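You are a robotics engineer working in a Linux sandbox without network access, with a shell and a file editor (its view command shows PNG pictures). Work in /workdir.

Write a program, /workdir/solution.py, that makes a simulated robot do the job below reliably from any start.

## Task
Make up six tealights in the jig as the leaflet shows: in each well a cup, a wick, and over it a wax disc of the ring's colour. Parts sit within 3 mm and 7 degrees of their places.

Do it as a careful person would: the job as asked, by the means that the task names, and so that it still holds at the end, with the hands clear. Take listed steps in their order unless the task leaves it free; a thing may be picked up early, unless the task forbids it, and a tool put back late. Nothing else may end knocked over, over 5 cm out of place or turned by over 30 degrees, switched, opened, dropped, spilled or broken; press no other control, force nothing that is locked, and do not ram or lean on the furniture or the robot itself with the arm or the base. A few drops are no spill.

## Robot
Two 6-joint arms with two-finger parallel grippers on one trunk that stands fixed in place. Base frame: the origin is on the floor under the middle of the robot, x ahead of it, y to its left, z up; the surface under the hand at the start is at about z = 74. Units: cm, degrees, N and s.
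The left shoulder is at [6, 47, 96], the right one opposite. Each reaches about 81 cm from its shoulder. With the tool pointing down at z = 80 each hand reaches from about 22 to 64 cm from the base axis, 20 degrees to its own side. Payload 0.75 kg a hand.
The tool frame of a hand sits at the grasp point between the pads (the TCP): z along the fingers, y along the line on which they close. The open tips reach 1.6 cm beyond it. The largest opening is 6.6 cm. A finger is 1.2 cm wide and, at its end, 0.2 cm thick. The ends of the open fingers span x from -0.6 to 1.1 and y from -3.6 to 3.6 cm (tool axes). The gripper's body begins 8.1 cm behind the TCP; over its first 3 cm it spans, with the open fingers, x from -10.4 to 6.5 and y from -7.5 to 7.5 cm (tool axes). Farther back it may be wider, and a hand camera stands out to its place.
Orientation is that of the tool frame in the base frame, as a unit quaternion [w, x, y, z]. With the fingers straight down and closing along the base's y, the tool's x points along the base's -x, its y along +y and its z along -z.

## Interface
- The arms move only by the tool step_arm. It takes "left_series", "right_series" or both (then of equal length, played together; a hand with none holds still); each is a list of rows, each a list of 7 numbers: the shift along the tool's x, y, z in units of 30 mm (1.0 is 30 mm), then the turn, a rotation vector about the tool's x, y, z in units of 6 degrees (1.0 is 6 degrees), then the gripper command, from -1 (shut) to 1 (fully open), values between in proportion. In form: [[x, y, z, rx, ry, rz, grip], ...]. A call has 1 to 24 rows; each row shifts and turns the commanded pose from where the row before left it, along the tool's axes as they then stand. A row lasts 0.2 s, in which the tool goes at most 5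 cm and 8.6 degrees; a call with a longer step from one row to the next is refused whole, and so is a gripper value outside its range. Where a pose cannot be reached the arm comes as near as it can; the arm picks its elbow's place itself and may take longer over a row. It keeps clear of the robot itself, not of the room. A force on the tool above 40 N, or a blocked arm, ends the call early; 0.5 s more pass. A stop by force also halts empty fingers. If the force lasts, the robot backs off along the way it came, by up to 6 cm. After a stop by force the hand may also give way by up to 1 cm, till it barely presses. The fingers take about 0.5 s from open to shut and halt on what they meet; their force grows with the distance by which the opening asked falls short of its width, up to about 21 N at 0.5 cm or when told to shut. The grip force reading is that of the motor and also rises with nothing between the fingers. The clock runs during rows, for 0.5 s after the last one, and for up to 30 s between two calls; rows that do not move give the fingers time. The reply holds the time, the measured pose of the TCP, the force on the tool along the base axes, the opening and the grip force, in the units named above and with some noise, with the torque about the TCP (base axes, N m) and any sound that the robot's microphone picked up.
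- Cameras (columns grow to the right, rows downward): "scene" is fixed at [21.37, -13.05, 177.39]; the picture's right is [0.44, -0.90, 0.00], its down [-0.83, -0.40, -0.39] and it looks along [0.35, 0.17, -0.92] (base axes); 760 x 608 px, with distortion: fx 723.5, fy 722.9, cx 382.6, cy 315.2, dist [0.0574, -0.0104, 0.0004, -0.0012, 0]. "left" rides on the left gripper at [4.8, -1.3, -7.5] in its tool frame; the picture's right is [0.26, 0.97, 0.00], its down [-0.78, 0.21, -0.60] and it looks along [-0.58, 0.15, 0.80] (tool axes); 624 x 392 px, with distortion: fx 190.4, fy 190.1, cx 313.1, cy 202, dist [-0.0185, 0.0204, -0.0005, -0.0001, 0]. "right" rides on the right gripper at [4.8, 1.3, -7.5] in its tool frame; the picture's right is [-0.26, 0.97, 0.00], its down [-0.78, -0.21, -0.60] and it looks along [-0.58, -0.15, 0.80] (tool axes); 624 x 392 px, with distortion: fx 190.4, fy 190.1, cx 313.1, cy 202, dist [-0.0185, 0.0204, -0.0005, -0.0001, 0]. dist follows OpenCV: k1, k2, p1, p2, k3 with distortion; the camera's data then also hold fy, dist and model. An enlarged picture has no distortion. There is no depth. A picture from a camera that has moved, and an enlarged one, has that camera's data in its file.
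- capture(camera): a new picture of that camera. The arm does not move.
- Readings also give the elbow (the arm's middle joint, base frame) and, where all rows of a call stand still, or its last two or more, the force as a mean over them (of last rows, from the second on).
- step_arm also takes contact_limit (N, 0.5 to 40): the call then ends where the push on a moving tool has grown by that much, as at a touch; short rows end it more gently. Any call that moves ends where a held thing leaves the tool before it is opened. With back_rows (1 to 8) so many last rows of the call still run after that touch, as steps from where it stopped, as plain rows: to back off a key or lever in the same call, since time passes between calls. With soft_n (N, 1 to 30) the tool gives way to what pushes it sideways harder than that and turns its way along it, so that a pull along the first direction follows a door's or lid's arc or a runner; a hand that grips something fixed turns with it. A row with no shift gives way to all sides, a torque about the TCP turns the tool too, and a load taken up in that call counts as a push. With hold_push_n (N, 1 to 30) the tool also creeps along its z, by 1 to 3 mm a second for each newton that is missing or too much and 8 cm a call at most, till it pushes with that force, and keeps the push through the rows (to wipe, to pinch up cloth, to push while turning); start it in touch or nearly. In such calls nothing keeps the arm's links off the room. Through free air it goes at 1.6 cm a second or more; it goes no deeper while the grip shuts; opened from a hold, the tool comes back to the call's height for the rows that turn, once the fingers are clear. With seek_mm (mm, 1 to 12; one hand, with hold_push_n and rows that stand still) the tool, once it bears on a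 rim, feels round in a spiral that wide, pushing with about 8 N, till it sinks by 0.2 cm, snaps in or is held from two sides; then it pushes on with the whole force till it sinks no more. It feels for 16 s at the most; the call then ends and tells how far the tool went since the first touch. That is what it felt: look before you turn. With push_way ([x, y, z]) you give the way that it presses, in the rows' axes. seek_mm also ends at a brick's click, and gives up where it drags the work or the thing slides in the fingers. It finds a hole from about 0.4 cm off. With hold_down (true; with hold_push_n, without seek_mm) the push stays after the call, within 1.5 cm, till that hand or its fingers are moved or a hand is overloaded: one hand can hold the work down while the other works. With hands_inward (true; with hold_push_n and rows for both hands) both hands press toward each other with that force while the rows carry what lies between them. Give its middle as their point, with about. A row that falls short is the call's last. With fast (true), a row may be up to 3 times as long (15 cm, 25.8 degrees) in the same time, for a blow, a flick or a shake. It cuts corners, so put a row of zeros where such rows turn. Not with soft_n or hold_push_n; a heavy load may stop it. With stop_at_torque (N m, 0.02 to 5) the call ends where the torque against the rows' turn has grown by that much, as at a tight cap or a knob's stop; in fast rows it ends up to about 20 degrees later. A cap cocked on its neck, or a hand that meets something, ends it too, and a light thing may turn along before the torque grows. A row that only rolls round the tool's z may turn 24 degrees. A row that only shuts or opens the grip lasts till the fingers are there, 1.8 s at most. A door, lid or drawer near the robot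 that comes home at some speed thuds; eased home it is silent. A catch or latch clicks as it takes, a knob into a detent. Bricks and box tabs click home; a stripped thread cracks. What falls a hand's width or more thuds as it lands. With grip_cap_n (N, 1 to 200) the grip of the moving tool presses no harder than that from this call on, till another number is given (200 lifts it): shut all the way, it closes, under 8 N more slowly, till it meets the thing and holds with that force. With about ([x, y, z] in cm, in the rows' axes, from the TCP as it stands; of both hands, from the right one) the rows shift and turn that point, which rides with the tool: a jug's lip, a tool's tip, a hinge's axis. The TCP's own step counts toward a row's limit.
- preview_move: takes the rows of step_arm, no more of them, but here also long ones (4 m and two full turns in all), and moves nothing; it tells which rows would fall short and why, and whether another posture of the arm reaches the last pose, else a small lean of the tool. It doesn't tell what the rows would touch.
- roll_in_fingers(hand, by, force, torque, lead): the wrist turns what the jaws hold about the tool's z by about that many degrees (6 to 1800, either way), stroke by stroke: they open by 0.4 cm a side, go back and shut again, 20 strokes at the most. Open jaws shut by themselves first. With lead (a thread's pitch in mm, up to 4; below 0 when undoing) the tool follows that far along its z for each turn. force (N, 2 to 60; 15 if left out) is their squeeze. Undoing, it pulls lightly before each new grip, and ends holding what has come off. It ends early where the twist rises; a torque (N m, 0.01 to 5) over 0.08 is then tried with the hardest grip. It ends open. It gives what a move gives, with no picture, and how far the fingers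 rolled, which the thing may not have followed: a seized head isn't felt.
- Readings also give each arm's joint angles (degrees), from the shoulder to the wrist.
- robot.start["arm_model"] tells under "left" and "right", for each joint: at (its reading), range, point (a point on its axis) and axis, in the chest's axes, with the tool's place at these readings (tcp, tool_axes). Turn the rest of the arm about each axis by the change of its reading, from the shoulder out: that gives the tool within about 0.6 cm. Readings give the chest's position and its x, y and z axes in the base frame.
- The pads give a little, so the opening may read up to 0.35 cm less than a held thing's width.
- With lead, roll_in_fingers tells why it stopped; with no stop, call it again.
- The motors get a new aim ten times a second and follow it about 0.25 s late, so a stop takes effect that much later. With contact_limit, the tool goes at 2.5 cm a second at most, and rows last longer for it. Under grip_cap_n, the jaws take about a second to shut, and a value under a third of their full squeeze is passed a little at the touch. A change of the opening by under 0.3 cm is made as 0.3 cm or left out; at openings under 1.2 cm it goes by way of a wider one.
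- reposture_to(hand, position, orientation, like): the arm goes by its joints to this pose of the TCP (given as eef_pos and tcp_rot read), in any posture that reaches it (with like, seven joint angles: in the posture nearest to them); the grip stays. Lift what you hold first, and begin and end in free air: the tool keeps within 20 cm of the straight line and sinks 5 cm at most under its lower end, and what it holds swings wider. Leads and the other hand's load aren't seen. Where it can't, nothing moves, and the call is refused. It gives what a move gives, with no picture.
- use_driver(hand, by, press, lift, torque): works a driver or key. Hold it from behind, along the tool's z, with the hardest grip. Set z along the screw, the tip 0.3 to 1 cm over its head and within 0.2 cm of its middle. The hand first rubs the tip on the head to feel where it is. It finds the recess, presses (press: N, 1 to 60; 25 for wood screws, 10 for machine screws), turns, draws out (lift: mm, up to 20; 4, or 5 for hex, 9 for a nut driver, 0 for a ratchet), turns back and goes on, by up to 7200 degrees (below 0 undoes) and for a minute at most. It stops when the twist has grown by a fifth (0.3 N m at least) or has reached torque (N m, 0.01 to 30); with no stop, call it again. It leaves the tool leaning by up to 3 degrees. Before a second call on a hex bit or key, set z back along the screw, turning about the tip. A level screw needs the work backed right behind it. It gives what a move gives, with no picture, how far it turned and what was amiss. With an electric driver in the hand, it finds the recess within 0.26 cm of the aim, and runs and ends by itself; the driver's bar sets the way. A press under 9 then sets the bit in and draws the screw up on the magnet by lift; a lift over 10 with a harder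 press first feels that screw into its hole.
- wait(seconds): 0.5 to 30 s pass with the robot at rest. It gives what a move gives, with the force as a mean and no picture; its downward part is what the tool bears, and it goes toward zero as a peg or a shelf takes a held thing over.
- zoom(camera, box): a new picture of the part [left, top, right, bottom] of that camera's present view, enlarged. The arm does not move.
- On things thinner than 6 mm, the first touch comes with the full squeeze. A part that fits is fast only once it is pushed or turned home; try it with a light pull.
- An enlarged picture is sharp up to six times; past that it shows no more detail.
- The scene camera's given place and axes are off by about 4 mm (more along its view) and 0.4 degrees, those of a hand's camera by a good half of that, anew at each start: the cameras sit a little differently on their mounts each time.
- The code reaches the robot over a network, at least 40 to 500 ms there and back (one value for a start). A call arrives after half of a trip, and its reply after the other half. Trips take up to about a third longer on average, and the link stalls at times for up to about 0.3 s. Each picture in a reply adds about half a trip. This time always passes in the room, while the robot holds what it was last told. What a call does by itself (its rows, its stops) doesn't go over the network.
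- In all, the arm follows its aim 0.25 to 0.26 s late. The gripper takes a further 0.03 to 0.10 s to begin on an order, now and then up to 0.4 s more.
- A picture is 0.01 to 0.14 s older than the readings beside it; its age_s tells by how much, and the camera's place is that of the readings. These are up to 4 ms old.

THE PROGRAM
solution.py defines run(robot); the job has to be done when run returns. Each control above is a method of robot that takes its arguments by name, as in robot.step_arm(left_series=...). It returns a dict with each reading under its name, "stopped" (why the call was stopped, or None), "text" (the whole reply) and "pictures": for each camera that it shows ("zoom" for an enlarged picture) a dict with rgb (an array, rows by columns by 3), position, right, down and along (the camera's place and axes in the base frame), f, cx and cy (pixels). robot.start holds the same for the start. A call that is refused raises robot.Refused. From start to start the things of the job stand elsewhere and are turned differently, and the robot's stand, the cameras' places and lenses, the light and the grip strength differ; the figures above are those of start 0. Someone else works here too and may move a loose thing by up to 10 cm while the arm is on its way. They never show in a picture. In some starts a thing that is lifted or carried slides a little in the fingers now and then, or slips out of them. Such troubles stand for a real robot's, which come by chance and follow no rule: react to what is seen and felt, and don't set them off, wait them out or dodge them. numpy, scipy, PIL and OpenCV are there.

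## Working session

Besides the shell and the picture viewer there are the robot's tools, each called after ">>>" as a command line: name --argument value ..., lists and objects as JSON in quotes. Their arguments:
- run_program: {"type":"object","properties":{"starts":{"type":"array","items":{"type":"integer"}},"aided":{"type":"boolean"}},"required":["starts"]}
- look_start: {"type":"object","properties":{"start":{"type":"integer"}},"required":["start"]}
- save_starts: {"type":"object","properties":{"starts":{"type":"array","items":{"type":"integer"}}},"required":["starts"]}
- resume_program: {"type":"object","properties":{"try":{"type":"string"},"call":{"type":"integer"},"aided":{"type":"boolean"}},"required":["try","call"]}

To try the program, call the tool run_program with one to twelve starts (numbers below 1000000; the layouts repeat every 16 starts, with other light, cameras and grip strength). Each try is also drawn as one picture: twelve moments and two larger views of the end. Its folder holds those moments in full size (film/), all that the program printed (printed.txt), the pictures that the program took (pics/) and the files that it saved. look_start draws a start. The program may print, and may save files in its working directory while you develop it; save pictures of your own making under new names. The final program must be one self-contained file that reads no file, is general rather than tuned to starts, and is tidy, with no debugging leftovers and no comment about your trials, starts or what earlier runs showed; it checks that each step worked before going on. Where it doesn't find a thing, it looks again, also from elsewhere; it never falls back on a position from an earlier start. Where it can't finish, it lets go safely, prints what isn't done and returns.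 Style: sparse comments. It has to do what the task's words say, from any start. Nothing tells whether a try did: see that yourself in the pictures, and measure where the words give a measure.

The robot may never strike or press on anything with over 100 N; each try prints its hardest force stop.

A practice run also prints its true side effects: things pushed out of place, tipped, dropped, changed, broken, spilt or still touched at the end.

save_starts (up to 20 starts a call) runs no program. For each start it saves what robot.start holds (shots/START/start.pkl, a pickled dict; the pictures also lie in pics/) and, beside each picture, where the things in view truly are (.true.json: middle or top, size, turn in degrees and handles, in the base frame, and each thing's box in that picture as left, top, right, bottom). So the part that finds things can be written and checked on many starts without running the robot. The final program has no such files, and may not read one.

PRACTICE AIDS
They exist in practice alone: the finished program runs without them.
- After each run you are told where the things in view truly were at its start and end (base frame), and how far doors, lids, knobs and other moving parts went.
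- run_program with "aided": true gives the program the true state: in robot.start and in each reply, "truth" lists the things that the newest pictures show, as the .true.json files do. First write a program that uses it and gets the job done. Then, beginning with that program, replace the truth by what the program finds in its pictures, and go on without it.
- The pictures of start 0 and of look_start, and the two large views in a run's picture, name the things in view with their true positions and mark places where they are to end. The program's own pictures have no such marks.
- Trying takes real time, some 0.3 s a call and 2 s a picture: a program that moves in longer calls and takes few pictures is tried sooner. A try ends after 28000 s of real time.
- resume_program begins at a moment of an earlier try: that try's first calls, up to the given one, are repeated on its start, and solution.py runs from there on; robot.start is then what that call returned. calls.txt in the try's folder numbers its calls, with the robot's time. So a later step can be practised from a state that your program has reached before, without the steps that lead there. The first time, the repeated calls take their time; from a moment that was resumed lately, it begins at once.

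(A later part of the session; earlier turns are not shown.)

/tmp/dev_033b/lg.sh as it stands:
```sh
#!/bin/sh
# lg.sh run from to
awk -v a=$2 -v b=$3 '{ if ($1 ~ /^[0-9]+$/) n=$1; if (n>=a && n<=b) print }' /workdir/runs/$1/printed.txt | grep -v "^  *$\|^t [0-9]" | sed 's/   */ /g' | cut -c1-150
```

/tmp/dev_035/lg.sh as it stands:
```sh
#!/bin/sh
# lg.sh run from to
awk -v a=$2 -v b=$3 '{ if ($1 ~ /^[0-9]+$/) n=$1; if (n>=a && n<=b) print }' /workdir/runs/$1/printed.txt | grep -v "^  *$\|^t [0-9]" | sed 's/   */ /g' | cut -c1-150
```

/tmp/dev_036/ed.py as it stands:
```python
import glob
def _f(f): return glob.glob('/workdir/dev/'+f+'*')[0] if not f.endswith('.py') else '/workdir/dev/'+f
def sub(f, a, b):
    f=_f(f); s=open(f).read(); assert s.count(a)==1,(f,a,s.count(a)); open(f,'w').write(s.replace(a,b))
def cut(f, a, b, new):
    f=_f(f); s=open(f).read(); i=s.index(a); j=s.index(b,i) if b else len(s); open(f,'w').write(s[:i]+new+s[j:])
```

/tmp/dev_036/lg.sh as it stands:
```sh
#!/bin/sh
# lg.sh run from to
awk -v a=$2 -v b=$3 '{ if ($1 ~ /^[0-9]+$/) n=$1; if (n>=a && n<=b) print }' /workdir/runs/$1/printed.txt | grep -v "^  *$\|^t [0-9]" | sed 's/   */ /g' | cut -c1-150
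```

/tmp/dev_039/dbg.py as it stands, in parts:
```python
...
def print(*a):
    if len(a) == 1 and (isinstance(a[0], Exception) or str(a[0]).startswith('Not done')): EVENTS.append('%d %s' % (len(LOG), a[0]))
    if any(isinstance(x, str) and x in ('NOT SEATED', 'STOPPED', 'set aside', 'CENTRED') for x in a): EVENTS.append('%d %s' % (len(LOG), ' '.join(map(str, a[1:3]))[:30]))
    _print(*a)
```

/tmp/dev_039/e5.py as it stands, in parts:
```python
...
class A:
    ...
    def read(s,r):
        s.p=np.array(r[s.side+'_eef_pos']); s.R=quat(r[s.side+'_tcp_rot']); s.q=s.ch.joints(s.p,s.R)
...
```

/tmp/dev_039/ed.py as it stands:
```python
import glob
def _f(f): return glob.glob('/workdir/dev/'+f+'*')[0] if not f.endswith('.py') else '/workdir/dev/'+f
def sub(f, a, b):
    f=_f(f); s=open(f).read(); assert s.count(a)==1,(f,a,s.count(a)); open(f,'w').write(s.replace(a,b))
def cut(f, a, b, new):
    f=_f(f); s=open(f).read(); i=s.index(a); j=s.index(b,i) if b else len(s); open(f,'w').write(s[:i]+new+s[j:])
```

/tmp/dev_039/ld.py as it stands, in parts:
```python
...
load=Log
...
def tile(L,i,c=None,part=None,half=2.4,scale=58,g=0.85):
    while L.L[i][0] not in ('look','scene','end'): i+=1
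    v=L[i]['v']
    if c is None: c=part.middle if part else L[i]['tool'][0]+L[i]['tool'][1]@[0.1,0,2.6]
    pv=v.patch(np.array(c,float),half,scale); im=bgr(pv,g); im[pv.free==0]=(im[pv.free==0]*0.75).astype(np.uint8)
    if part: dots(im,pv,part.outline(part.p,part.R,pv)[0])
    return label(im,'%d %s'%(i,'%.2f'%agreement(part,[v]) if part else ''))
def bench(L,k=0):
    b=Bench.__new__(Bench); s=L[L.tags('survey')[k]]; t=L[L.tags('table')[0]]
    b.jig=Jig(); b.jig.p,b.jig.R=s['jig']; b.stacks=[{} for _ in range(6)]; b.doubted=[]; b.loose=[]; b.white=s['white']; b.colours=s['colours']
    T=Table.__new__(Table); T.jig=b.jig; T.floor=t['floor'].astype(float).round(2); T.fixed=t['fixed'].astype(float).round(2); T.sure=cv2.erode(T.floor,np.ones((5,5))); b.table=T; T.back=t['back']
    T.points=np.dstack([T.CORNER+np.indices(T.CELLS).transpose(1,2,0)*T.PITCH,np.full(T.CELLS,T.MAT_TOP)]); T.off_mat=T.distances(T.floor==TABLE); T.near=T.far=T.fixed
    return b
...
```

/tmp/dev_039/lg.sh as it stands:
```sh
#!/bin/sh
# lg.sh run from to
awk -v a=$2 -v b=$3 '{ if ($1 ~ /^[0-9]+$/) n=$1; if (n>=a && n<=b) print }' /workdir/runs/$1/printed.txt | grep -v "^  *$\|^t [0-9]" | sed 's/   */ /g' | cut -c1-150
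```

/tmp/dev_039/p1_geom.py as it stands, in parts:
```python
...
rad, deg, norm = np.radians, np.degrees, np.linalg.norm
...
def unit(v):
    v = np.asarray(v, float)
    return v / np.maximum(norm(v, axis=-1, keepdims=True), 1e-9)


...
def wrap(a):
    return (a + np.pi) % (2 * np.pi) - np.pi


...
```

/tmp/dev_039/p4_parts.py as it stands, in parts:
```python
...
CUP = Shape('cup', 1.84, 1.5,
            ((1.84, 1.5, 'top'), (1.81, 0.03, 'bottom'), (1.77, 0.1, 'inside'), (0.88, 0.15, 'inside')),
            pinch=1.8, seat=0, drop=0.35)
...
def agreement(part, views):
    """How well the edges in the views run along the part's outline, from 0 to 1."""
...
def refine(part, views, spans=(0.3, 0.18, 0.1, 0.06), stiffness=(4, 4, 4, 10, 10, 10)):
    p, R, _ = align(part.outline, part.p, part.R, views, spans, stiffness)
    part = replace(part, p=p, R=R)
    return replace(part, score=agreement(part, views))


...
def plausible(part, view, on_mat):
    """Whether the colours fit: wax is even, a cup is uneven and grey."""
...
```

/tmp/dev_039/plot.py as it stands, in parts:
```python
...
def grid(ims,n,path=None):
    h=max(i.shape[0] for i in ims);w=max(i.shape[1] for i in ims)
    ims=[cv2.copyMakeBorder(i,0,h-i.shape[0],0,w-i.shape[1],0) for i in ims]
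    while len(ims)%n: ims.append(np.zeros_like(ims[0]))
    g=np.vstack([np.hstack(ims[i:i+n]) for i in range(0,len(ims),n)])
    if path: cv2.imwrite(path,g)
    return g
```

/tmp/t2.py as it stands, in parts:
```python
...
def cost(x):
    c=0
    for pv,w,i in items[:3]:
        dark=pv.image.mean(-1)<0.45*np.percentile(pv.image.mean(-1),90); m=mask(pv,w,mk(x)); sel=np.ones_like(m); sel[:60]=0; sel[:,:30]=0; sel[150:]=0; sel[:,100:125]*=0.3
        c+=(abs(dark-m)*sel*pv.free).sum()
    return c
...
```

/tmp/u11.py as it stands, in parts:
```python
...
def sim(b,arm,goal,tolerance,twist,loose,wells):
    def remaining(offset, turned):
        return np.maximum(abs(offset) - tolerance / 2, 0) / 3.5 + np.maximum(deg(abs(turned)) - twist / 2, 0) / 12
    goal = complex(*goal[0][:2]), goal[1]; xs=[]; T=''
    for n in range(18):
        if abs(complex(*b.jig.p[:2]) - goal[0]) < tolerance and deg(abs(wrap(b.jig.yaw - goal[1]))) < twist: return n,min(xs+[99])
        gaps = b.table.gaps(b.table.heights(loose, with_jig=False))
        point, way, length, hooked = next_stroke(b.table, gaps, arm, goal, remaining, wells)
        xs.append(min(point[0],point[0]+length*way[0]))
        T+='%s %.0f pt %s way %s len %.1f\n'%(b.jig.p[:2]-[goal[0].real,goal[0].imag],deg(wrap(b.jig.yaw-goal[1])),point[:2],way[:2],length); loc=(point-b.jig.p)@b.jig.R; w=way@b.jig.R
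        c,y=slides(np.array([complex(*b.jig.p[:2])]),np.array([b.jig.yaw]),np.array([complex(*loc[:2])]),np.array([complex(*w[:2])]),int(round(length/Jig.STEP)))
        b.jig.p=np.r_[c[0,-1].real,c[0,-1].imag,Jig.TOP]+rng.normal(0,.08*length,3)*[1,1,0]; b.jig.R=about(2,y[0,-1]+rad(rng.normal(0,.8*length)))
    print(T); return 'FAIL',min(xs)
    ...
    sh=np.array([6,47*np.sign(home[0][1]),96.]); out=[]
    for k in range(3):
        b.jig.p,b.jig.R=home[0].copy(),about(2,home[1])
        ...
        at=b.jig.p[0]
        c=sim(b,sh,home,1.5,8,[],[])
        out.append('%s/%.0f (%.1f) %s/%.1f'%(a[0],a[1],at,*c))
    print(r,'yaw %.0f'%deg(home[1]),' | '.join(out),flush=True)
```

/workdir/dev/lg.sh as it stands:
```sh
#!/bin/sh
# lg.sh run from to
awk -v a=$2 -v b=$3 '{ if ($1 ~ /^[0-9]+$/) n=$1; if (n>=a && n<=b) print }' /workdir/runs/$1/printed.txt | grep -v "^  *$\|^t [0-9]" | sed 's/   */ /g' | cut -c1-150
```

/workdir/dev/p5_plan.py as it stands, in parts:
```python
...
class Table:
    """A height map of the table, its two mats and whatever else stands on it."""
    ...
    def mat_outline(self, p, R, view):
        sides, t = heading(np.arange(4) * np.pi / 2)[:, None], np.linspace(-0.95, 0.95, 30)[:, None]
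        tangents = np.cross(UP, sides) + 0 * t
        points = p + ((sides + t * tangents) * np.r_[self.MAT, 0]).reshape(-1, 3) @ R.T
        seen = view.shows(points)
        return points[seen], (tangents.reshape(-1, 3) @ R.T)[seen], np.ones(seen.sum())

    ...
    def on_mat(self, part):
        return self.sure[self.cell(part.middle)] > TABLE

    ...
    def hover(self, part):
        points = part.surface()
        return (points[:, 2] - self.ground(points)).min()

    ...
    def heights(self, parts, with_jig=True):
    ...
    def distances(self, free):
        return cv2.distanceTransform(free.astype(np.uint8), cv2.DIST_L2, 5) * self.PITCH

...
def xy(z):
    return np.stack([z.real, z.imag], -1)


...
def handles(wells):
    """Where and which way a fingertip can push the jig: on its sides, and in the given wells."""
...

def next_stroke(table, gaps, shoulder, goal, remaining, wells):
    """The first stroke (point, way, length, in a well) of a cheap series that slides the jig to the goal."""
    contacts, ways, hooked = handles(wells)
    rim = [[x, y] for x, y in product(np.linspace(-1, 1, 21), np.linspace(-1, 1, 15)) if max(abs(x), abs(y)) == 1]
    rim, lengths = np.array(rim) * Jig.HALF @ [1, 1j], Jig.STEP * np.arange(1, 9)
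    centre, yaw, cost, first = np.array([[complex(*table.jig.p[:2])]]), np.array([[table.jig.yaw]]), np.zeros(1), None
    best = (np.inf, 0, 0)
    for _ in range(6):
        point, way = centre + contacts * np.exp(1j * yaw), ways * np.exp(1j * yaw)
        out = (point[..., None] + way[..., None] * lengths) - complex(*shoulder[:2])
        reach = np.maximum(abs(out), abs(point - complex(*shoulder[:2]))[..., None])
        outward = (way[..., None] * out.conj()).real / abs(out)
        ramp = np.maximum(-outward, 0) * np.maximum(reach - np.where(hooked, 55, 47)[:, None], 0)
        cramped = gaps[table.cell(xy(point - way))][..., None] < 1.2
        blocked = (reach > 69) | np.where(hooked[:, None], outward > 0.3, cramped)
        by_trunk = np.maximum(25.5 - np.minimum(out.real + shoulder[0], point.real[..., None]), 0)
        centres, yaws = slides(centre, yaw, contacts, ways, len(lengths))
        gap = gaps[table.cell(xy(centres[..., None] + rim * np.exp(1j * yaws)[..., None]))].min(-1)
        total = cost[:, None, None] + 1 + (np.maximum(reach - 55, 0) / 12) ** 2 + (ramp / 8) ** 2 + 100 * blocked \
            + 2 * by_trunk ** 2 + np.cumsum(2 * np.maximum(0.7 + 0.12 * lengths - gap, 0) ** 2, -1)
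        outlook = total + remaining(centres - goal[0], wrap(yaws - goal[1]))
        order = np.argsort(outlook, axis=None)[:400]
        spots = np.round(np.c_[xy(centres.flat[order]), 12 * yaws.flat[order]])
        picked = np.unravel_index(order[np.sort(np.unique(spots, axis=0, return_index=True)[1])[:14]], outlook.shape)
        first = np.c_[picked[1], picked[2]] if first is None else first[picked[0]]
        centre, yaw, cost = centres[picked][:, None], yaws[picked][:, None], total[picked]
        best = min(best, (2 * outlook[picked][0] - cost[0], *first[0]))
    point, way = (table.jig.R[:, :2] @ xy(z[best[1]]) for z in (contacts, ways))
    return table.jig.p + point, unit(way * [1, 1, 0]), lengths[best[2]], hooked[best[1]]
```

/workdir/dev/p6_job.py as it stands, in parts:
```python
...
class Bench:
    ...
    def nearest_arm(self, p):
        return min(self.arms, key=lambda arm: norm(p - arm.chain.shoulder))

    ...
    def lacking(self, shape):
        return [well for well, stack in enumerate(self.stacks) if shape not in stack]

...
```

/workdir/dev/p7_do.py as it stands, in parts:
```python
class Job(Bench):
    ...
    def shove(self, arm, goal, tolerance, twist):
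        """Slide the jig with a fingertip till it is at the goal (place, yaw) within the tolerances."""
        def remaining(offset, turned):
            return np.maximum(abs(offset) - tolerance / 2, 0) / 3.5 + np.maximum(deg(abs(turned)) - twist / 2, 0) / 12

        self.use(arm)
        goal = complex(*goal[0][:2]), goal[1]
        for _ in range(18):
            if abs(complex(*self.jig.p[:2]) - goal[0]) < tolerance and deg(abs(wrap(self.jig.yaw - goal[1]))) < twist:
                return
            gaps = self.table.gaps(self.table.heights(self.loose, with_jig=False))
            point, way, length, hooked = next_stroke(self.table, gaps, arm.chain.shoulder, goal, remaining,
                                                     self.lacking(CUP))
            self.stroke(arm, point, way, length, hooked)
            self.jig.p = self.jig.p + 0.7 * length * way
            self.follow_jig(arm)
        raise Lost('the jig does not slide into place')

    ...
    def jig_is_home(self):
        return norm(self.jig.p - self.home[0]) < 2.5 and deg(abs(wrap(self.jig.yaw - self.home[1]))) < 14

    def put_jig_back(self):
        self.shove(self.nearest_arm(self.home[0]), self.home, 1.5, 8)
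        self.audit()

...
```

```bash
cd /workdir && python3 - <<'E'
exec(open('dev/ed.py').read())
cut('p5_plan','def next_stroke(','    contacts, ways, hooked = handles(wells)','''def next_stroke(table, heights, shoulder, goal, remaining, wells):
    """The first stroke (point, way, length, in a well) of a cheap series that slides the jig to the goal, if any."""
    gaps, finger_room = table.gaps(heights), table.distances(heights <= Table.MAT_TOP)
''')
sub('p5_plan',"""    best = (np.inf, 0, 0)
""","""    left = remaining(centre - goal[0], wrap(yaw - goal[1])).item()
    urgency = max(4 / left, 1)
    best = (2 * urgency * left + 40 * (left > 2), None, None)
""")
sub('p5_plan',"cramped = gaps[table.cell","cramped = finger_room[table.cell")
sub('p5_plan',"outlook = total + remaining(","outlook = total + urgency * remaining(")
sub('p5_plan',"""    point, way = (table.jig.R""","""    if best[1] is None:
        return None
    point, way = (table.jig.R""")
sub('p7_do',"""            gaps = self.table.gaps(self.table.heights(self.loose, with_jig=False))
            point, way, length, hooked = next_stroke(self.table, gaps, arm.chain.shoulder, goal, remaining,
                                                     self.lacking(CUP))
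""","""            heights = self.table.heights(self.loose, with_jig=False)
            stroke = next_stroke(self.table, heights, arm.chain.shoulder, goal, remaining, self.lacking(CUP))
            if stroke is None:
                return
            point, way, length, hooked = stroke
""")
s=open('/tmp/u11.py').read()
s=s.replace("""        gaps = b.table.gaps(b.table.heights(loose, with_jig=False))
        point, way, length, hooked = next_stroke(b.table, gaps, arm, goal, remaining, wells)
""","""        st = next_stroke(b.table, b.table.heights(loose, with_jig=False), arm, goal, remaining, wells)
        if st is None: return 'STOP%d(%.1f,%.0f)'%(n,abs(complex(*b.jig.p[:2]) - goal[0]),deg(abs(wrap(b.jig.yaw - goal[1])))),min(xs+[99])
        point, way, length, hooked = st
""").replace(".08*length",".12*length").replace(".8*length","1.2*length").replace("range(3)","range(4)")
open('/tmp/u11.py','w').write(s)
E
sed -n '/^def next_stroke/,$p' dev/p5_plan.py
(python3 /tmp/u11.py 0 040_start44 040_start53 040_start51 040_start36 040_start38 040_start40 039_start26 039_start29 >/tmp/o1 &  python3 /tmp/u11.py 1 040_start33 040_start39 040_start34 040_start41 040_start43 040_start32 039_start30 039_start31 >/tmp/o2; wait; cat /tmp/o1 /tmp/o2)
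```

```text
def next_stroke(table, heights, shoulder, goal, remaining, wells):
    """The first stroke (point, way, length, in a well) of a cheap series that slides the jig to the goal, if any."""
    gaps, finger_room = table.gaps(heights), table.distances(heights <= Table.MAT_TOP)
    contacts, ways, hooked = handles(wells)
    rim = [[x, y] for x, y in product(np.linspace(-1, 1, 21), np.linspace(-1, 1, 15)) if max(abs(x), abs(y)) == 1]
    rim, lengths = np.array(rim) * Jig.HALF @ [1, 1j], Jig.STEP * np.arange(1, 9)
    centre, yaw, cost, first = np.array([[complex(*table.jig.p[:2])]]), np.array([[table.jig.yaw]]), np.zeros(1), None
    left = remaining(centre - goal[0], wrap(yaw - goal[1])).item()
    urgency = max(4 / left, 1)
    best = (2 * urgency * left + 40 * (left > 2), None, None)
    for _ in range(6):
        point, way = centre + contacts * np.exp(1j * yaw), ways * np.exp(1j * yaw)
        out = (point[..., None] + way[..., None] * lengths) - complex(*shoulder[:2])
        reach = np.maximum(abs(out), abs(point - complex(*shoulder[:2]))[..., None])
        outward = (way[..., None] * out.conj()).real / abs(out)
        ramp = np.maximum(-outward, 0) * np.maximum(reach - np.where(hooked, 55, 47)[:, None], 0)
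        cramped = finger_room[table.cell(xy(point - way))][..., None] < 1.2
        blocked = (reach > 69) | np.where(hooked[:, None], outward > 0.3, cramped)
        by_trunk = np.maximum(25.5 - np.minimum(out.real + shoulder[0], point.real[..., None]), 0)
        centres, yaws = slides(centre, yaw, contacts, ways, len(lengths))
        gap = gaps[table.cell(xy(centres[..., None] + rim * np.exp(1j * yaws)[..., None]))].min(-1)
        total = cost[:, None, None] + 1 + (np.maximum(reach - 55, 0) / 12) ** 2 + (ramp / 8) ** 2 + 100 * blocked \
            + 2 * by_trunk ** 2 + np.cumsum(2 * np.maximum(0.7 + 0.12 * lengths - gap, 0) ** 2, -1)
        outlook = total + urgency * remaining(centres - goal[0], wrap(yaws - goal[1]))
        order = np.argsort(outlook, axis=None)[:400]
        spots = np.round(np.c_[xy(centres.flat[order]), 12 * yaws.flat[order]])
        picked = np.unravel_index(order[np.sort(np.unique(spots, axis=0, return_index=True)[1])[:14]], outlook.shape)
        first = np.c_[picked[1], picked[2]] if first is None else first[picked[0]]
        centre, yaw, cost = centres[picked][:, None], yaws[picked][:, None], total[picked]
        best = min(best, (2 * outlook[picked][0] - cost[0], *first[0]))
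    if best[1] is None:
        return None
    point, way = (table.jig.R[:, :2] @ xy(z[best[1]]) for z in (contacts, ways))
    return table.jig.p + point, unit(way * [1, 1, 0]), lengths[best[2]], hooked[best[1]]
040_start44 yaw 9 3/26 (33.2) 4/25.0 | 3/29 (31.2) 6/25.3 | 3/25 (31.8) 4/25.4 | 3/30 (32.4) 4/25.5
040_start53 yaw 5 2/32 (34.0) 3/25.9 | 3/27 (31.2) 4/25.2 | 3/27 (31.8) 5/25.7 | 3/26 (32.4) 4/25.4
040_start51 yaw -0 4/29 (32.3) STOP7(4.1,6)/25.6 | 4/26 (31.2) 9/25.4 | 4/31 (31.8) 5/25.4 | 4/30 (32.4) 7/25.3
040_start36 yaw -2 2/27 (34.8) 3/26.3 | 3/32 (31.2) 3/25.3 | 3/28 (31.8) 5/25.3 | 3/25 (32.4) 3/24.6
040_start38 yaw -17 4/26 (35.3) 5/25.8 | 5/26 (31.2) 5/25.3 | 5/27 (31.8) 7/25.4 | 5/26 (32.4) 6/26.6
040_start40 yaw -42 3/29 (34.7) 4/26.4 | 3/29 (31.2) 4/25.4 | 3/28 (31.8) 4/26.4 | 3/32 (32.4) 4/25.4
039_start26 yaw 4 5/28 (33.9) 5/25.6 | 5/25 (31.2) 6/25.7 | 4/32 (31.8) STOP8(1.7,3)/26.0 | 4/26 (32.4) 8/25.2
039_start29 yaw -15 3/30 (34.2) 4/26.8 | 3/25 (31.2) 4/25.4 | 3/29 (31.8) 5/25.6 | 3/29 (32.4) 4/26.3
040_start33 yaw -90 5/32 (33.6) 5/27.0 | 4/29 (31.2) 6/25.7 | 4/35 (31.8) 5/25.5 | 4/27 (32.4) 4/25.8
040_start39 yaw -90 4/28 (33.6) 4/26.6 | 4/28 (31.2) 5/26.2 | 4/28 (31.8) 4/24.9 | 4/30 (32.4) 4/25.3
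040_start34 yaw -90 4/32 (32.8) 4/26.2 | 4/32 (31.2) 6/25.3 | 4/28 (31.8) 4/25.3 | 4/31 (32.4) 4/25.7
040_start41 yaw 83 3/29 (35.0) 3/28.5 | 3/28 (31.2) 5/25.5 | 3/29 (31.8) 4/25.0 | 3/28 (32.4) 3/26.0
040_start43 yaw -84 3/30 (32.6) 3/25.8 | 3/28 (31.2) 3/25.4 | 2/30 (31.8) 3/24.9 | 3/32 (32.4) 3/25.8
040_start32 yaw -31 4/34 (33.4) 5/28.3 | 4/31 (31.2) 7/25.6 | 4/33 (31.8) 5/26.6 | 4/31 (32.4) 5/27.8
039_start30 yaw -5 3/28 (35.0) STOP4(5.2,1)/25.4 | 3/29 (31.2) 4/25.9 | 3/30 (31.8) 6/25.3 | 3/30 (32.4) 6/25.3
039_start31 yaw 10 4/31 (33.9) 3/25.6 | 4/32 (31.2) 5/25.0 | 3/34 (31.8) 6/25.5 | 4/34 (32.4) 5/25.4
```

```bash
cd /workdir && sed -i "s/        if st is None: return/        if st is None: print(T, b.jig.p[:2]-[goal[0].real,goal[0].imag], goal); return/" /tmp/u11.py && (python3 /tmp/u11.py 0 040_start44 040_start53 040_start51 >/tmp/o1 &  python3 /tmp/u11.py 1 040_start33 040_start39 040_start34 040_start41 040_start43 040_start32 039_start30 >/tmp/o2; wait; cat /tmp/o1 /tmp/o2 | grep -v "^04"); for r in runs/039* runs/040*; do grep stroke $r/printed.txt | awk '$1>150' | sed 's/  */ /g' | cut -d' ' -f5- ; echo; done | head -90
```

```text
[-23.76   4.42] -13 pt [38.76 -8.1 ] way [0.51 0.86] len 4.5
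[-23.61   6.07] -1 pt [26.26 -4.7 ] way [0.32 0.95] len 4.5
[-20.78   9.81] -8 pt [25.64 10.07] way [ 0.9  -0.45] len 6.0
[-15.9    9.07] -10 pt [30.66  9.64] way [ 0.88 -0.47] len 6.0
[-11.28   6.21] -3 pt [34.89  6.97] way [ 0.93 -0.36] len 6.0
[-6.3   3.55] -11 pt [39.8   1.58] way [ 0.87 -0.49] len 6.0
[1.12 2.92] -12 pt [46.09 -4.31] way [ 0.86 -0.5 ] len 3.0
 [2.79 3.04] ((56.102925046722596-3.9706771575077617j), np.float64(-0.0027993605810382716))
[-14.   -5.8] -2 pt [25.47  7.58] way [ 0.91 -0.41] len 2.2
[-12.62  -6.64] -5 pt [25.38 -3.58] way [0.99 0.14] len 6.0
[-7.1  -6.76] 6 pt [31.82 -5.76] way [0.94 0.33] len 6.0
[-1.71 -3.87] 15 pt [36.76  3.83] way [0.88 0.47] len 4.5
 [ 2.87 -4.4 ] ((48.99292478693412+6.758143679408361j), np.float64(-0.0816426006524806))
039_start30 yaw -5 3/28 (35.0) STOP4(5.2,1)/25.4 | 3/29 (31.2) 4/25.9 | 3/30 (31.8) 6/25.3 | 3/30 (32.4) 6/25.3
[29.13 -3.66 76.21] [0.68 0.74] 6.00 False from [33.79 1.43 76.21] -42.48
[33.06 0.99 76.2 ] [0.89 0.45] 6.00 False from [37.96 5.84 76.2 ] -45.35
[32.06 11.29 76.21] [ 0.94 -0.33] 6.00 False from [43.51 9.45 76.21] -37.53
[39.87 4.86 76.14] [0.72 0.69] 3.75 False from [48.51 8.08 76.14] -28.02

[22.79 2.3 76.22] [ 0.99 -0.11] 6.00 False from [33.9 -1.02 76.22] 11.79
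[26.74 3.01 76.23] [ 0.98 -0.21] 6.00 False from [37.43 -1.48 76.23] 5.60
[32.69 1.2 76.2 ] [ 0.92 -0.4 ] 6.00 False from [42.58 -2.53 76.2 ] -5.51
[38.57 -2.17 76.14] [ 0.9 -0.43] 5.25 False from [48.52 -4.83 76.14] -7.27
[42.83 -6.59 76.13] [ 0.91 -0.42] 4.50 False from [53.12 -6.47 76.13] -7.07

[24.57 -3.21 76.22] [0.9 0.44] 6.00 False from [34.27 0.96 76.22] 8.11
[30.24 -2.17 76.23] [0.86 0.51] 6.00 False from [39.6 2.73 76.23] 12.49
[34.33 7.68 76.24] [ 1. -0.08] 3.75 False from [45.22 6.04 76.24] 13.51

[23.04 -3.11 76.19] [1. 0.07] 6.00 False from [34.27 -0.24 76.19] -14.11
[27.24 -2.82 76.21] [0.98 0.19] 6.00 False from [37.86 0.09 76.21] -6.78
[33.02 -1.26 76.22] [0.96 0.29] 6.00 False from [43.28 1.26 76.22] -1.34
[38.7 8.17 76.2 ] [0.95 0.32] 3.75 False from [48.95 2.74 76.2 ] 0.48

[22.57 -3.35 76.21] [0.94 0.35] 6.00 False from [32.57 1.25 76.21] 2.59
[28.07 -0.47 76.18] [0.91 0.42] 6.00 False from [37.86 3.52 76.18] 7.05
[33.17 5.88 76.2 ] [0.89 0.45] 6.00 False from [43.46 6.08 76.2 ] 8.85

[25.93 -4.65 76.23] [0.82 0.57] 6.00 False from [34.89 0.95 76.23] 16.89
[30.13 -2.06 76.2 ] [0.81 0.59] 6.00 False from [38.99 3.7 76.2 ] 17.89
[34.48 4.04 76.18] [0.8 0.61] 4.50 False from [44.11 7.4 76.18] 19.26

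[28.85 -3.96 76.25] [0.64 0.77] 6.00 False from [33.27 1.34 76.25] -39.82
[32.81 0.89 76.24] [0.89 0.46] 6.00 False from [37.68 5.78 76.24] -44.82
[31.41 10.72 76.22] [ 0.95 -0.31] 5.25 False from [42.9 9.15 76.22] -36.24
[38.59 4.4 76.21] [0.7 0.72] 4.50 False from [47.13 7.89 76.21] -26.20
[48.96 20.62 76.21] [-0.85 -0.53] 1.50 False from [50.8 10.1 76.21] -39.87

[26.68 -0.84 76.2 ] [0.84 0.55] 6.00 False from [33.35 0.95 76.2 ] -74.96
[31.97 2.26 76.24] [0.99 0.14] 6.00 False from [38.8 3.24 76.24] -81.79
[37.35 4.25 76.25] [0.97 0.23] 6.00 False from [44.53 3.88 76.25] -76.51
[42.44 11.42 76.27] [ 0.99 -0.17] 4.50 False from [50.42 4.31 76.27] -81.91

[26.06 -0.28 76.17] [ 0.96 -0.29] 6.00 False from [32.99 -2.21 76.17] -89.09
[31.94 -1.75 76.16] [0.99 0.11] 6.00 False from [39.02 -3. 76.16] -83.51
[36.91 -1.73 76.09] [ 0.99 -0.17] 6.00 False from [43.71 -2.91 76.09] -99.88
[42.24 -4.21 76.14] [ 0.99 -0.1 ] 3.75 False from [49.31 -2.89 76.14] -95.92
[44.12 -4.26 76.14] [ 1. -0.01] 2.25 False from [51.04 -2.3 76.14] -90.65

[23.45 4.33 76.21] [ 0.98 -0.21] 6.00 False from [34.17 -0.09 76.21] 6.02
[28.78 0.9 76.2 ] [ 0.92 -0.39] 6.00 False from [38.84 -1.31 76.2 ] -4.71

[22.31 0.84 76.21] [ 0.99 -0.15] 6.00 False from [33.29 -0.02 76.21] -26.60
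[28.42 2.39 76.23] [ 0.91 -0.42] 6.00 False from [38.27 -0.6 76.23] -24.60
[33.77 0.01 76.1 ] [ 0.92 -0.4 ] 6.00 False from [43.66 -2.84 76.1 ] -23.77
[37.95 -6.06 76.07] [ 1. -0.09] 3.75 False from [49.5 -4.96 76.07] -23.01
[41.22 -5.93 76.08] [ 1. -0.09] 6.00 False from [52.77 -4.87 76.08] -23.18

[28.39 1.9 76.2 ] [ 0.94 -0.33] 6.00 False from [35.23 -0.32 76.2 ] -91.50
[34.19 -3.75 76.21] [ 0.99 -0.1 ] 6.00 False from [41.26 -2.43 76.21] -95.97
[40.74 -1.75 76.19] [ 1. -0.04] 5.25 False from [47.63 -2.02 76.19] -92.27
[44.4 -9.57 76.16] [ 0.9 -0.44] 2.25 False from [52.4 -2.49 76.16] -98.28

[28.72 -4.83 76.2 ] [0.81 0.58] 6.00 False from [34.46 -0.48 76.2 ] -36.35
[29.13 5.98 76.2 ] [ 0.94 -0.34] 4.50 False from [39.72 2.98 76.2 ] -37.89
[36.46 -2.11 76.19] [0.78 0.62] 6.00 False from [43.68 1.37 76.19] -33.66

[26.61 -0.21 76.22] [0.98 0.18] 6.00 False from [33.45 -1.13 76.22] 82.32
[31.17 -0. 76.18] [ 0.92 -0.39] 6.00 False from [38.31 -0.84 76.18] 66.82
[36.64 -2.2 76.2 ] [ 0.95 -0.32] 6.00 False from [43.83 -2.49 76.2 ] 71.24
[40.51 -9.55 76.17] [ 0.96 -0.27] 1.50 False from [49.38 -3.58 76.17] 74.13

[27.03 -0.52 76.2 ] [ 0.99 -0.1 ] 6.00 False from [34.1 0.81 76.2 ] -95.80
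[32.63 -2.39 76.25] [0.89 0.45] 4.50 False from [39.13 0.7 76.25] -81.04
[36.55 0.8 76.21] [0.86 0.51] 3.75 False from [43.28 2.35 76.21] -77.02

[22.13 -0.61 76.19] [0.99 0.12] 6.00 False from [32.09 1.99 76.19] 6.95
[22.88 -2. 76.23] [0.91 0.41] 6.00 False from [32.71 1.87 76.23] 6.37
[27.28 0.71 76.21] [0.99 0.17] 6.00 False from [37.1 3.8 76.21] 9.76
[32.1 4.83 76.19] [0.96 0.27] 6.00 False from [42.67 4.96 76.19] 15.88

[24.64 3.82 76.22] [ 0.97 -0.23] 6.00 False from [35.27 -0.81 76.22] 4.90
[30.13 1.98 76.2 ] [ 0.91 -0.41] 6.00 False from [39.99 -1.84 76.2 ] -6.04
[35.68 -1.42 76.2 ] [ 0.9 -0.43] 6.00 False from [45.62 -4.07 76.2 ] -7.24
[ 40.73 -10.49 76.18] [0.98 0.21] 5.25 False from [51.46 -6.08 76.18] -6.07

[25.39 -2.23 76.21] [0.92 0.39] 5.25 False from [35.43 0.02 76.21] 4.92
[30.2 3.59 76.2 ] [ 0.97 -0.23] 6.00 False from [40.59 1.66 76.2 ] 4.58
```

```bash
cd /workdir && python3 - <<'E'
exec(open('dev/ed.py').read())
sub('p5_plan',"""    urgency = max(4 / left, 1)
    best = (2 * urgency * left + 40 * (left > 2), None, None)
""","""    urgency, plans = max(4 / left, 1), []
""")
sub('p5_plan',"""        best = min(best, (2 * outlook[picked][0] - cost[0], *first[0]))
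    if best[1] is None:
        return None
    point, way = (table.jig.R[:, :2] @ xy(z[best[1]]) for z in (contacts, ways))
    return table.jig.p + point, unit(way * [1, 1, 0]), lengths[best[2]], hooked[best[1]]
""","""        rests = outlook[picked] - cost
        plans += [(price + 2 * rest, *stroke) for price, rest, stroke in zip(cost, rests, first)
                  if rest < 0.8 * urgency * left and price < 100]
    if not plans:
        return None
    _, handle, length = min(plans)
    point, way = (table.jig.R[:, :2] @ xy(z[handle]) for z in (contacts, ways))
    return table.jig.p + point, unit(way * [1, 1, 0]), lengths[length], hooked[handle]
""")
sub('p7_do',"""        self.shove(self.nearest_arm(self.home[0]), self.home, 1.5, 8)
""","""        for arm in sorted(self.arms, key=lambda arm: norm(self.home[0] - arm.chain.shoulder)):
            if arm.sightings and not self.jig_is_home():
                self.shove(arm, self.home, 1.5, 8)
""")
s=open('/tmp/u11.py').read()
s=s.replace("print(T, b.jig.p[:2]-[goal[0].real,goal[0].imag], goal); ","")
s=s.replace("""        c=sim(b,sh,home,1.5,8,[],[])
""","""        c=sim(b,sh,home,1.5,8,[],[])
        if norm(b.jig.p-home[0])>2.5: d=sim(b,sh*[1,-1,1],home,1.5,8,[],[]); c=('%s+%s'%(c[0],d[0]),min(c[1],d[1]))
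""")
open('/tmp/u11.py','w').write(s)
E
grep -n "def put_jig_back" -A6 dev/p7_do.py
(python3 /tmp/u11.py 0 040_start44 040_start53 040_start51 040_start36 040_start38 040_start40 039_start26 039_start29 >/tmp/o1 &  python3 /tmp/u11.py 1 040_start33 040_start39 040_start34 040_start41 040_start43 040_start32 039_start30 039_start31 >/tmp/o2; wait; cat /tmp/o1 /tmp/o2)
```

```text
329:    def put_jig_back(self):
330-        for arm in sorted(self.arms, key=lambda arm: norm(self.home[0] - arm.chain.shoulder)):
331-            if arm.sightings and not self.jig_is_home():
332-                self.shove(arm, self.home, 1.5, 8)
333-        self.audit()
334-
335-    def do(self):
040_start44 yaw 9 3/26 (33.2) 4/25.0 | 3/29 (31.2) 6/25.5 | 3/25 (31.8) 4/25.4 | 3/31 (32.4) 4/25.6
040_start53 yaw 5 2/32 (34.0) 3/25.9 | 2/26 (31.2) 7/25.2 | 2/26 (31.8) 4/25.3 | 3/26 (32.4) 5/25.2
040_start51 yaw -0 4/32 (34.2) 4/24.9 | 5/26 (31.2) STOP0(25.2,2)+6/25.3 | 4/26 (31.8) STOP6(2.3,4)/25.4 | 4/26 (32.4) 5/26.1
040_start36 yaw -2 3/28 (33.8) 4/25.7 | 3/30 (31.2) STOP5(6.4,3)+1/25.3 | 2/26 (31.8) STOP1(15.2,9)+10/25.9 | 3/27 (32.4) STOP5(4.2,2)+STOP1(2.0,1)/24.6
040_start38 yaw -17 5/30 (33.3) 5/25.5 | 4/31 (31.2) 6/26.0 | 5/29 (31.8) 5/25.2 | 5/26 (32.4) 6/24.9
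040_start40 yaw -42 3/33 (33.5) 4/27.9 | 3/27 (31.2) 4/25.6 | 3/32 (31.8) 4/24.8 | 3/29 (32.4) 4/25.5
039_start26 yaw 4 4/26 (34.5) STOP5(2.6,3)+STOP1(2.4,1)/27.0 | 4/26 (31.2) 6/25.0 | 4/30 (31.8) STOP0(26.6,14)+6/25.9 | 4/30 (32.4) STOP1(26.7,5)+6/25.9
039_start29 yaw -15 3/26 (34.7) 3/28.2 | 3/26 (31.2) 4/25.4 | 4/27 (31.8) 4/25.6 | 4/26 (32.4) 4/25.8
040_start33 yaw -90 5/32 (33.6) 5/27.0 | 4/29 (31.2) 6/25.7 | 4/35 (31.8) 5/25.5 | 4/28 (32.4) 5/25.7
040_start39 yaw -90 4/29 (33.8) 4/27.1 | 4/29 (31.2) 5/25.9 | 3/30 (31.8) 4/25.0 | 4/30 (32.4) 4/25.4
040_start34 yaw -90 4/33 (33.5) 4/26.9 | 4/32 (31.2) 6/25.3 | 4/29 (31.8) 4/25.3 | 4/31 (32.4) 4/25.7
040_start41 yaw 83 3/29 (35.0) 3/28.5 | 3/29 (31.2) 5/25.4 | 3/29 (31.8) 4/25.0 | 3/28 (32.4) 3/26.0
040_start43 yaw -84 3/30 (34.1) 3/27.4 | 3/28 (31.2) 3/25.4 | 3/30 (31.8) 3/24.7 | 3/30 (32.4) 3/26.0
040_start32 yaw -31 5/31 (32.9) 4/29.0 | 4/35 (31.2) 7/25.5 | 4/36 (31.8) 5/26.5 | 4/26 (32.4) 6/27.5
039_start30 yaw -5 3/30 (34.2) 3/26.4 | 3/25 (31.2) 4/26.1 | 3/29 (31.8) 5/24.9 | 3/30 (32.4) 6/25.3
039_start31 yaw 10 4/31 (33.6) 3/25.7 | 4/32 (31.2) 5/25.0 | 3/34 (31.8) 4/25.3 | 3/32 (32.4) 4/25.5
```

```bash
cd /workdir && sh dev/lg.sh 040_start41 88 103; echo ...; sh dev/lg.sh 040_start41 160 345 | grep -v "settle\|jig d"
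```

```text
 88 441 SEATED 4 <cup [37.63 4.92 75.65] t1@167 s0.74> off [ 0.01 -0.04 0.11]
 91 449 ident <cup [62.69 36.16 74.9 ] t0@-143 s0.65> hover -0.00
 92 449 grasp left tilt 8 beta 7 [ 0.29 -1.8 2.37] q [-12. 24. -46. 6. 63. -18.] room [1.48]
 92 458 settle [ 0. 0.7 -0.4] (0.1, 0.06, 6) [-8.0, 3.0, -1.9]
 94 465 held [ 0.52 -1.75 2.43] beta 7 d [0.21 0.05 0.1 ] 1.1 deg s0.67 w 0.14
 97 474 held [ 0.52 -1.74 2.45] beta 7 d [-0. 0.01 0.02] 0.2 deg s0.67 w 0.14
 99 474 jig d [0. 0. 0.01] 0.02 deg q0.57
the left hand is held up
 99 499 settle [ 0. 0.2 -0.2] (0.3, 0.08, 4) [-5.3, 5.4, 2.9]
 101 507 ident <cup [31.83 18.35 74.03] t0@-25 s0.70> hover 0.03
 102 507 set aside
...
 162 717 ident <wick [57.96 37.16 74.7 ] t101@89 s0.69> hover -0.02
 163 717 grasp left tilt 48 beta 53 [-1.08 0. 2.54] q [ 6. 19. -53. -47. 75. 124.] room [-0.05]
 165 730 ident <wick [57.97 37.25 74.72] t101@90 s0.64> hover 0.00
 166 730 grasp left tilt 49 beta 53 [-1.08 0. 2.54] q [ 6. 19. -54. -47. 75. 124.] room [-0.05]
 168 751 held [-0.96 0.01 2.64] beta 52 d [ 0.01 0.01 -0. ] 0.3 deg s0.49 w 0.14
 171 773 ident <wick [31.7 18.56 74.09] t0@17 s0.61> hover 0.09
 172 773 set aside
 174 782 ident <wick [31.71 18.5 74.03] t0@-148 s0.62> hover 0.03
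 175 782 grasp left tilt 0 beta 0 [0.1 0. 3.6] q [-49. 51. -98. 4. 44. 5.] room [1.88]
 177 798 held [0.18 0.05 3.61] beta 0 d [ 0.01 0.05 -0.02] 0.0 deg s0.60 w 0.11
 180 803 held [0.18 0.05 3.61] beta 1 d [0. 0. 0.] 0.1 deg s0.53 w 0.11
 184 817 SEATED 5 <wick [31.1 5.9 75.71] t1@179 s0.52> off [-0.04 0.02 -0. ]
 187 831 ident <wick [ 59.91 -38.91 74.49] t39@-91 s0.60> hover 0.03
 188 831 grasp right tilt 9 beta 30 [-1.05 -0. 3.14] q [ 2. 30. -58. 12. 60. -92.] room [0.05]
no wick there
 210 854 survey [33.44 -1.12 76.2 ] 82.30 [0, 5, 6] [0, 5, 6]
 213 906 ident <wick [ 59.94 -38.91 74.45] t39@-92 s0.61> hover -0.01
 214 906 grasp right tilt 24 beta 15 [-0.25 -0. 3.66] q [ -3. 29. -59. 29. 62. -105.] room [0.1]
no wick there
 236 930 survey [33.43 -1.12 76.2 ] 82.30 [0, 5, 6] [0, 5, 6]
 239 981 ident <wick [ 59.93 -38.89 74.46] t39@-91 s0.62> hover -0.00
 240 981 grasp right tilt 9 beta 30 [-1.05 -0. 3.14] q [ 2. 30. -58. 12. 60. -92.] room [0.04]
no wick there
 262 1004 survey [33.43 -1.12 76.2 ] 82.30 [0, 5, 6] [0, 5, 6]
 265 1055 ident <wick [ 59.96 -38.89 74.39] t40@-91 s0.60> hover -0.08
 266 1055 grasp right tilt 10 beta 30 [-1.05 -0. 3.14] q [ 2. 29. -58. 13. 60. -93.] room [0.03]
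 268 1067 ident <wick [ 59.85 -38.93 74.69] t39@-93 s0.51> hover 0.22
 269 1067 grasp right tilt 9 beta 30 [-0.8 -0. 2.71] q [ 3. 30. -58. 13. 59. -91.] room [0.27]
 271 1089 held [-0.31 0. 3.28] beta 25 d [0.5 0. 0.43] 6.0 deg s0.20 w 0.11
the wick is not in the fingers as it was
 274 1109 ident <wick [ 32.71 -20.36 73.9 ] t0@51 s0.75> hover -0.10
 275 1109 set aside
 277 1116 survey [33.43 -1.12 76.2 ] 82.30 [0, 5, 6] [0, 5, 6]
 280 1123 ident <wick [ 32.74 -20.36 73.89] t0@-138 s0.54> hover -0.11
 281 1123 grasp right tilt 0 beta 0 [0.1 0. 3.6] q [ 44. 54. -105. 3. 37. 1.] room [1.88]
 283 1142 held [0.07 0.01 3.58] beta 1 d [0.04 0.01 0.01] 0.3 deg s0.57 w 0.14
 286 1147 held [0.08 0.01 3.57] beta 1 d [ 0.01 0. -0. ] 0.1 deg s0.47 w 0.14
 290 1160 SEATED 1 <wick [29.31 -7.26 75.66] t0@-134 s0.48> off [-0. -0.02 -0. ]
 293 1174 ident <wick [64.81 28.42 74.8 ] t0@119 s0.72> hover -0.10
 294 1174 grasp left tilt 15 beta 15 [ 0.7 -0. 3.37] q [-20. 20. -37. 5. 60. -3.] room [1.58]
 296 1190 held [0.66 0.04 3.42] beta 15 d [ 0.02 0.04 -0.01] 0.3 deg s0.65 w 0.11
 299 1197 held [0.66 0.04 3.42] beta 14 d [ 0. 0. -0.] 0.7 deg s0.54 w 0.11
 303 1214 SEATED 4 <wick [37.59 4.93 75.66] t1@-38 s0.53> off [-0.05 0.01 0. ]
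 306 1228 ident <wick [ 66.59 -26.14 74.99] t0@-167 s0.74> hover 0.09
 307 1228 grasp right tilt 15 beta 15 [0.7 0. 3.37] q [ 18. 19. -35. 3. 57. -5.] room [1.58]
 309 1249 held [0.86 0.02 3.67] beta 9 d [0.06 0.02 0.14] 6.3 deg s0.57 w 0.14
 312 1256 held [0.91 0.01 3.72] beta 10 d [ 0.05 -0. 0.06] 1.9 deg s0.52 w 0.14
 316 1281 SEATED 0 <wick [35.82 -8.03 75.63] t0@42 s0.49> off [0.05 0.04 0. ]
 319 1289 ident <wick [ 68.21 -19.86 74.8 ] t101@1 s0.51> hover 0.07
 320 1289 grasp right tilt 28 beta 128 [-1.73 0. 0.34] q [ 23. 11. -27. -2. 45. -152.] room [-0.08]
 322 1304 ident <wick [ 68.21 -19.86 74.79] t101@1 s0.63> hover 0.07
 323 1304 grasp right tilt 28 beta 128 [-1.73 0. 0.34] q [ 23. 11. -27. -1. 45. -153.] room [-0.08]
 325 1321 held [-1.62 -0. 0.42] beta 129 d [ 0.1 -0. 0.11] 1.0 deg s0.36 w 0.07
 328 1349 ident <wick [ 32.68 -20.48 74.67] t101@121 s0.66> hover -0.05
 329 1349 set aside
 331 1362 ident <wick [ 32.66 -20.36 74.58] t101@120 s0.74> hover -0.14
 332 1362 grasp right tilt 26 beta 75 [ 1.44 -0. 1.91] q [ 59. 44. -95. -25. 54. -43.] room [0.08]
 334 1372 ident <wick [ 32.62 -20.33 74.72] t101@121 s0.60> hover 0.00
 335 1372 grasp right tilt 26 beta 75 [ 1.44 -0. 1.91] q [ 60. 44. -95. -25. 53. -43.] room [0.08]
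 337 1390 held [ 1.43 -0. 2.06] beta 69 d [ 0.05 -0. 0.23] 6.1 deg s0.51 w 0.14
 340 1410 ident <wick [ 33.05 -20.43 73.94] t0@17 s0.78> hover -0.06
 341 1410 set aside
 343 1423 ident <wick [ 33.09 -20.42 73.91] t0@-173 s0.58> hover -0.09
 344 1423 grasp right tilt 0 beta 0 [0.1 0. 3.6] q [ 44. 54. -104. 3. 38. -1.] room [1.88]
```

```bash
cd /workdir && python3 - <<'E'
s=open('/tmp/u11.py').read()
s=s.replace("return np.maximum(abs(offset) - tolerance / 2, 0) / 3.5 + np.maximum(deg(abs(turned)) - twist / 2, 0) / 12",
"far = np.maximum(abs(offset) - tolerance / 2, 0)\n        return far / 3.5 + np.maximum(deg(abs(turned)) - twist / 2 - K * far, 0) / 12")
s=s.replace("rng=np","K=float(os.environ.get('K',0)); rng=np")
open('/tmp/u11.py','w').write(s)
E
time (K=1.5 python3 /tmp/u11.py 0 040_start44 040_start53 040_start51 040_start36 040_start38 039_start26 039_start30 039_start31 039_start28 >/tmp/o1 &  K=3 python3 /tmp/u11.py 0 040_start44 040_start53 040_start51 040_start36 040_start38 039_start26 039_start30 039_start31 039_start28 >/tmp/o2; wait; cat /tmp/o1; echo; cat /tmp/o2)
```

```text
040_start44 yaw 9 3/29 (33.2) 5/25.4 | 3/29 (31.2) 5/25.3 | 3/26 (31.8) 4/25.4 | 3/26 (32.4) 4/25.6
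040_start53 yaw 5 2/32 (34.0) 3/25.9 | 3/28 (31.2) 4/25.5 | 3/28 (31.8) 3/25.5 | 2/26 (32.4) 3/25.6
040_start51 yaw -0 4/26 (34.3) 5/25.4 | 4/25 (31.2) 7/25.0 | 4/26 (31.8) 5/25.5 | 5/27 (32.4) 5/25.7
040_start36 yaw -2 2/25 (35.2) 2/25.0 | 2/32 (31.2) 5/25.6 | 3/25 (31.8) 4/25.5 | 2/32 (32.4) 4/25.8
040_start38 yaw -17 4/30 (33.6) 5/25.5 | 5/27 (31.2) 7/25.2 | 5/27 (31.8) 6/25.1 | 5/27 (32.4) 5/25.8
039_start26 yaw 4 5/28 (32.8) 5/26.3 | 5/27 (31.2) 5/24.9 | 4/25 (31.8) 6/25.2 | 5/26 (32.4) 6/25.4
039_start30 yaw -5 3/30 (34.7) 3/26.5 | 3/26 (31.2) 5/25.5 | 3/28 (31.8) 5/25.5 | 3/26 (32.4) 5/25.4
039_start31 yaw 10 3/34 (34.6) 4/25.6 | 3/34 (31.2) 5/25.2 | 3/27 (31.8) 7/25.5 | 4/26 (32.4) 4/25.1
039_start28 yaw 9 3/31 (34.5) 3/24.9 | 4/29 (31.2) 4/25.4 | 3/29 (31.8) 4/25.4 | 3/29 (32.4) 4/25.9

040_start44 yaw 9 3/31 (33.7) 4/25.3 | 3/29 (31.2) 7/26.2 | 3/29 (31.8) 4/25.4 | 3/29 (32.4) 4/25.6
040_start53 yaw 5 3/26 (34.4) 3/26.1 | 2/26 (31.2) 4/25.4 | 2/26 (31.8) 4/25.4 | 2/32 (32.4) 4/25.4
040_start51 yaw -0 4/32 (31.7) 6/26.0 | 5/28 (31.2) 6/25.4 | 4/30 (31.8) 6/25.6 | 4/31 (32.4) 5/26.0
040_start36 yaw -2 2/27 (35.2) 3/25.0 | 2/26 (31.2) 6/24.8 | 3/28 (31.8) 7/25.1 | 2/27 (32.4) 5/25.5
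040_start38 yaw -17 5/29 (34.1) 5/25.4 | 5/27 (31.2) 6/25.5 | 5/27 (31.8) 6/26.5 | 5/27 (32.4) 6/25.3
039_start26 yaw 4 4/26 (33.0) 9/25.4 | 4/25 (31.2) 6/25.8 | 4/31 (31.8) 6/25.2 | 4/30 (32.4) 6/25.2
039_start30 yaw -5 3/26 (34.5) 3/26.3 | 3/29 (31.2) 5/26.4 | 3/28 (31.8) 4/25.6 | 3/28 (32.4) 4/24.7
039_start31 yaw 10 3/34 (32.7) 5/25.1 | 3/29 (31.2) 5/25.6 | 4/34 (31.8) 7/25.1 | 4/27 (32.4) 3/24.8
039_start28 yaw 9 3/31 (33.8) 4/25.5 | 3/27 (31.2) 5/25.6 | 3/30 (31.8) 6/25.1 | 3/29 (32.4) 4/25.8
real	1m2.431s
user	1m50.331s
sys	0m8.650s
```

```bash
cd /workdir && cat > /tmp/u12.py <<'E'
exec(open('/workdir/dev/ld.py').read())
L=load('040_start41'); part=L[187]['part']
ims=[tile(L,i,part=part,half=3.2,scale=45) for i in (185,186,188,189,214,215,240,241,266,267)]+[tile(L,i,part=L[271]['part'],half=3.2,scale=45) for i in (270,)]+[tile(L,269,half=3.2,scale=45)]
grid(ims,4,'/tmp/a.png')
b=bench(L)
for i in (188,214,240):
    vs=[L[i]['v'],L[i+1]['v']]
    f=refine(part,vs,(0.2,0.15,0.1,0.06),(4,4,4,10,10,10)); print(f,[plausible(f,v,b.table.on_mat(f)) for v in vs],b.table.on_mat(f),b.table.hover(f),[agreement(f,[v]) for v in vs])
E
python3 /tmp/u12.py
```

```text
<wick [ 59.84 -38.92  74.64] t40@-92 s0.52> [np.True_, np.True_] False 0.16649915027512918 [0.48843509117515127, 0.5450131384425542]
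<wick [ 59.85 -38.92  74.65] t39@-91 s0.33> [np.False_, np.False_] False 0.1850487767518274 [0.23760758687990133, 0.4200644087572137]
<wick [ 59.85 -38.89  74.61] t40@-91 s0.52> [np.True_, np.True_] False 0.14001733060247545 [0.4540763628093347, 0.5800605000818501]
```

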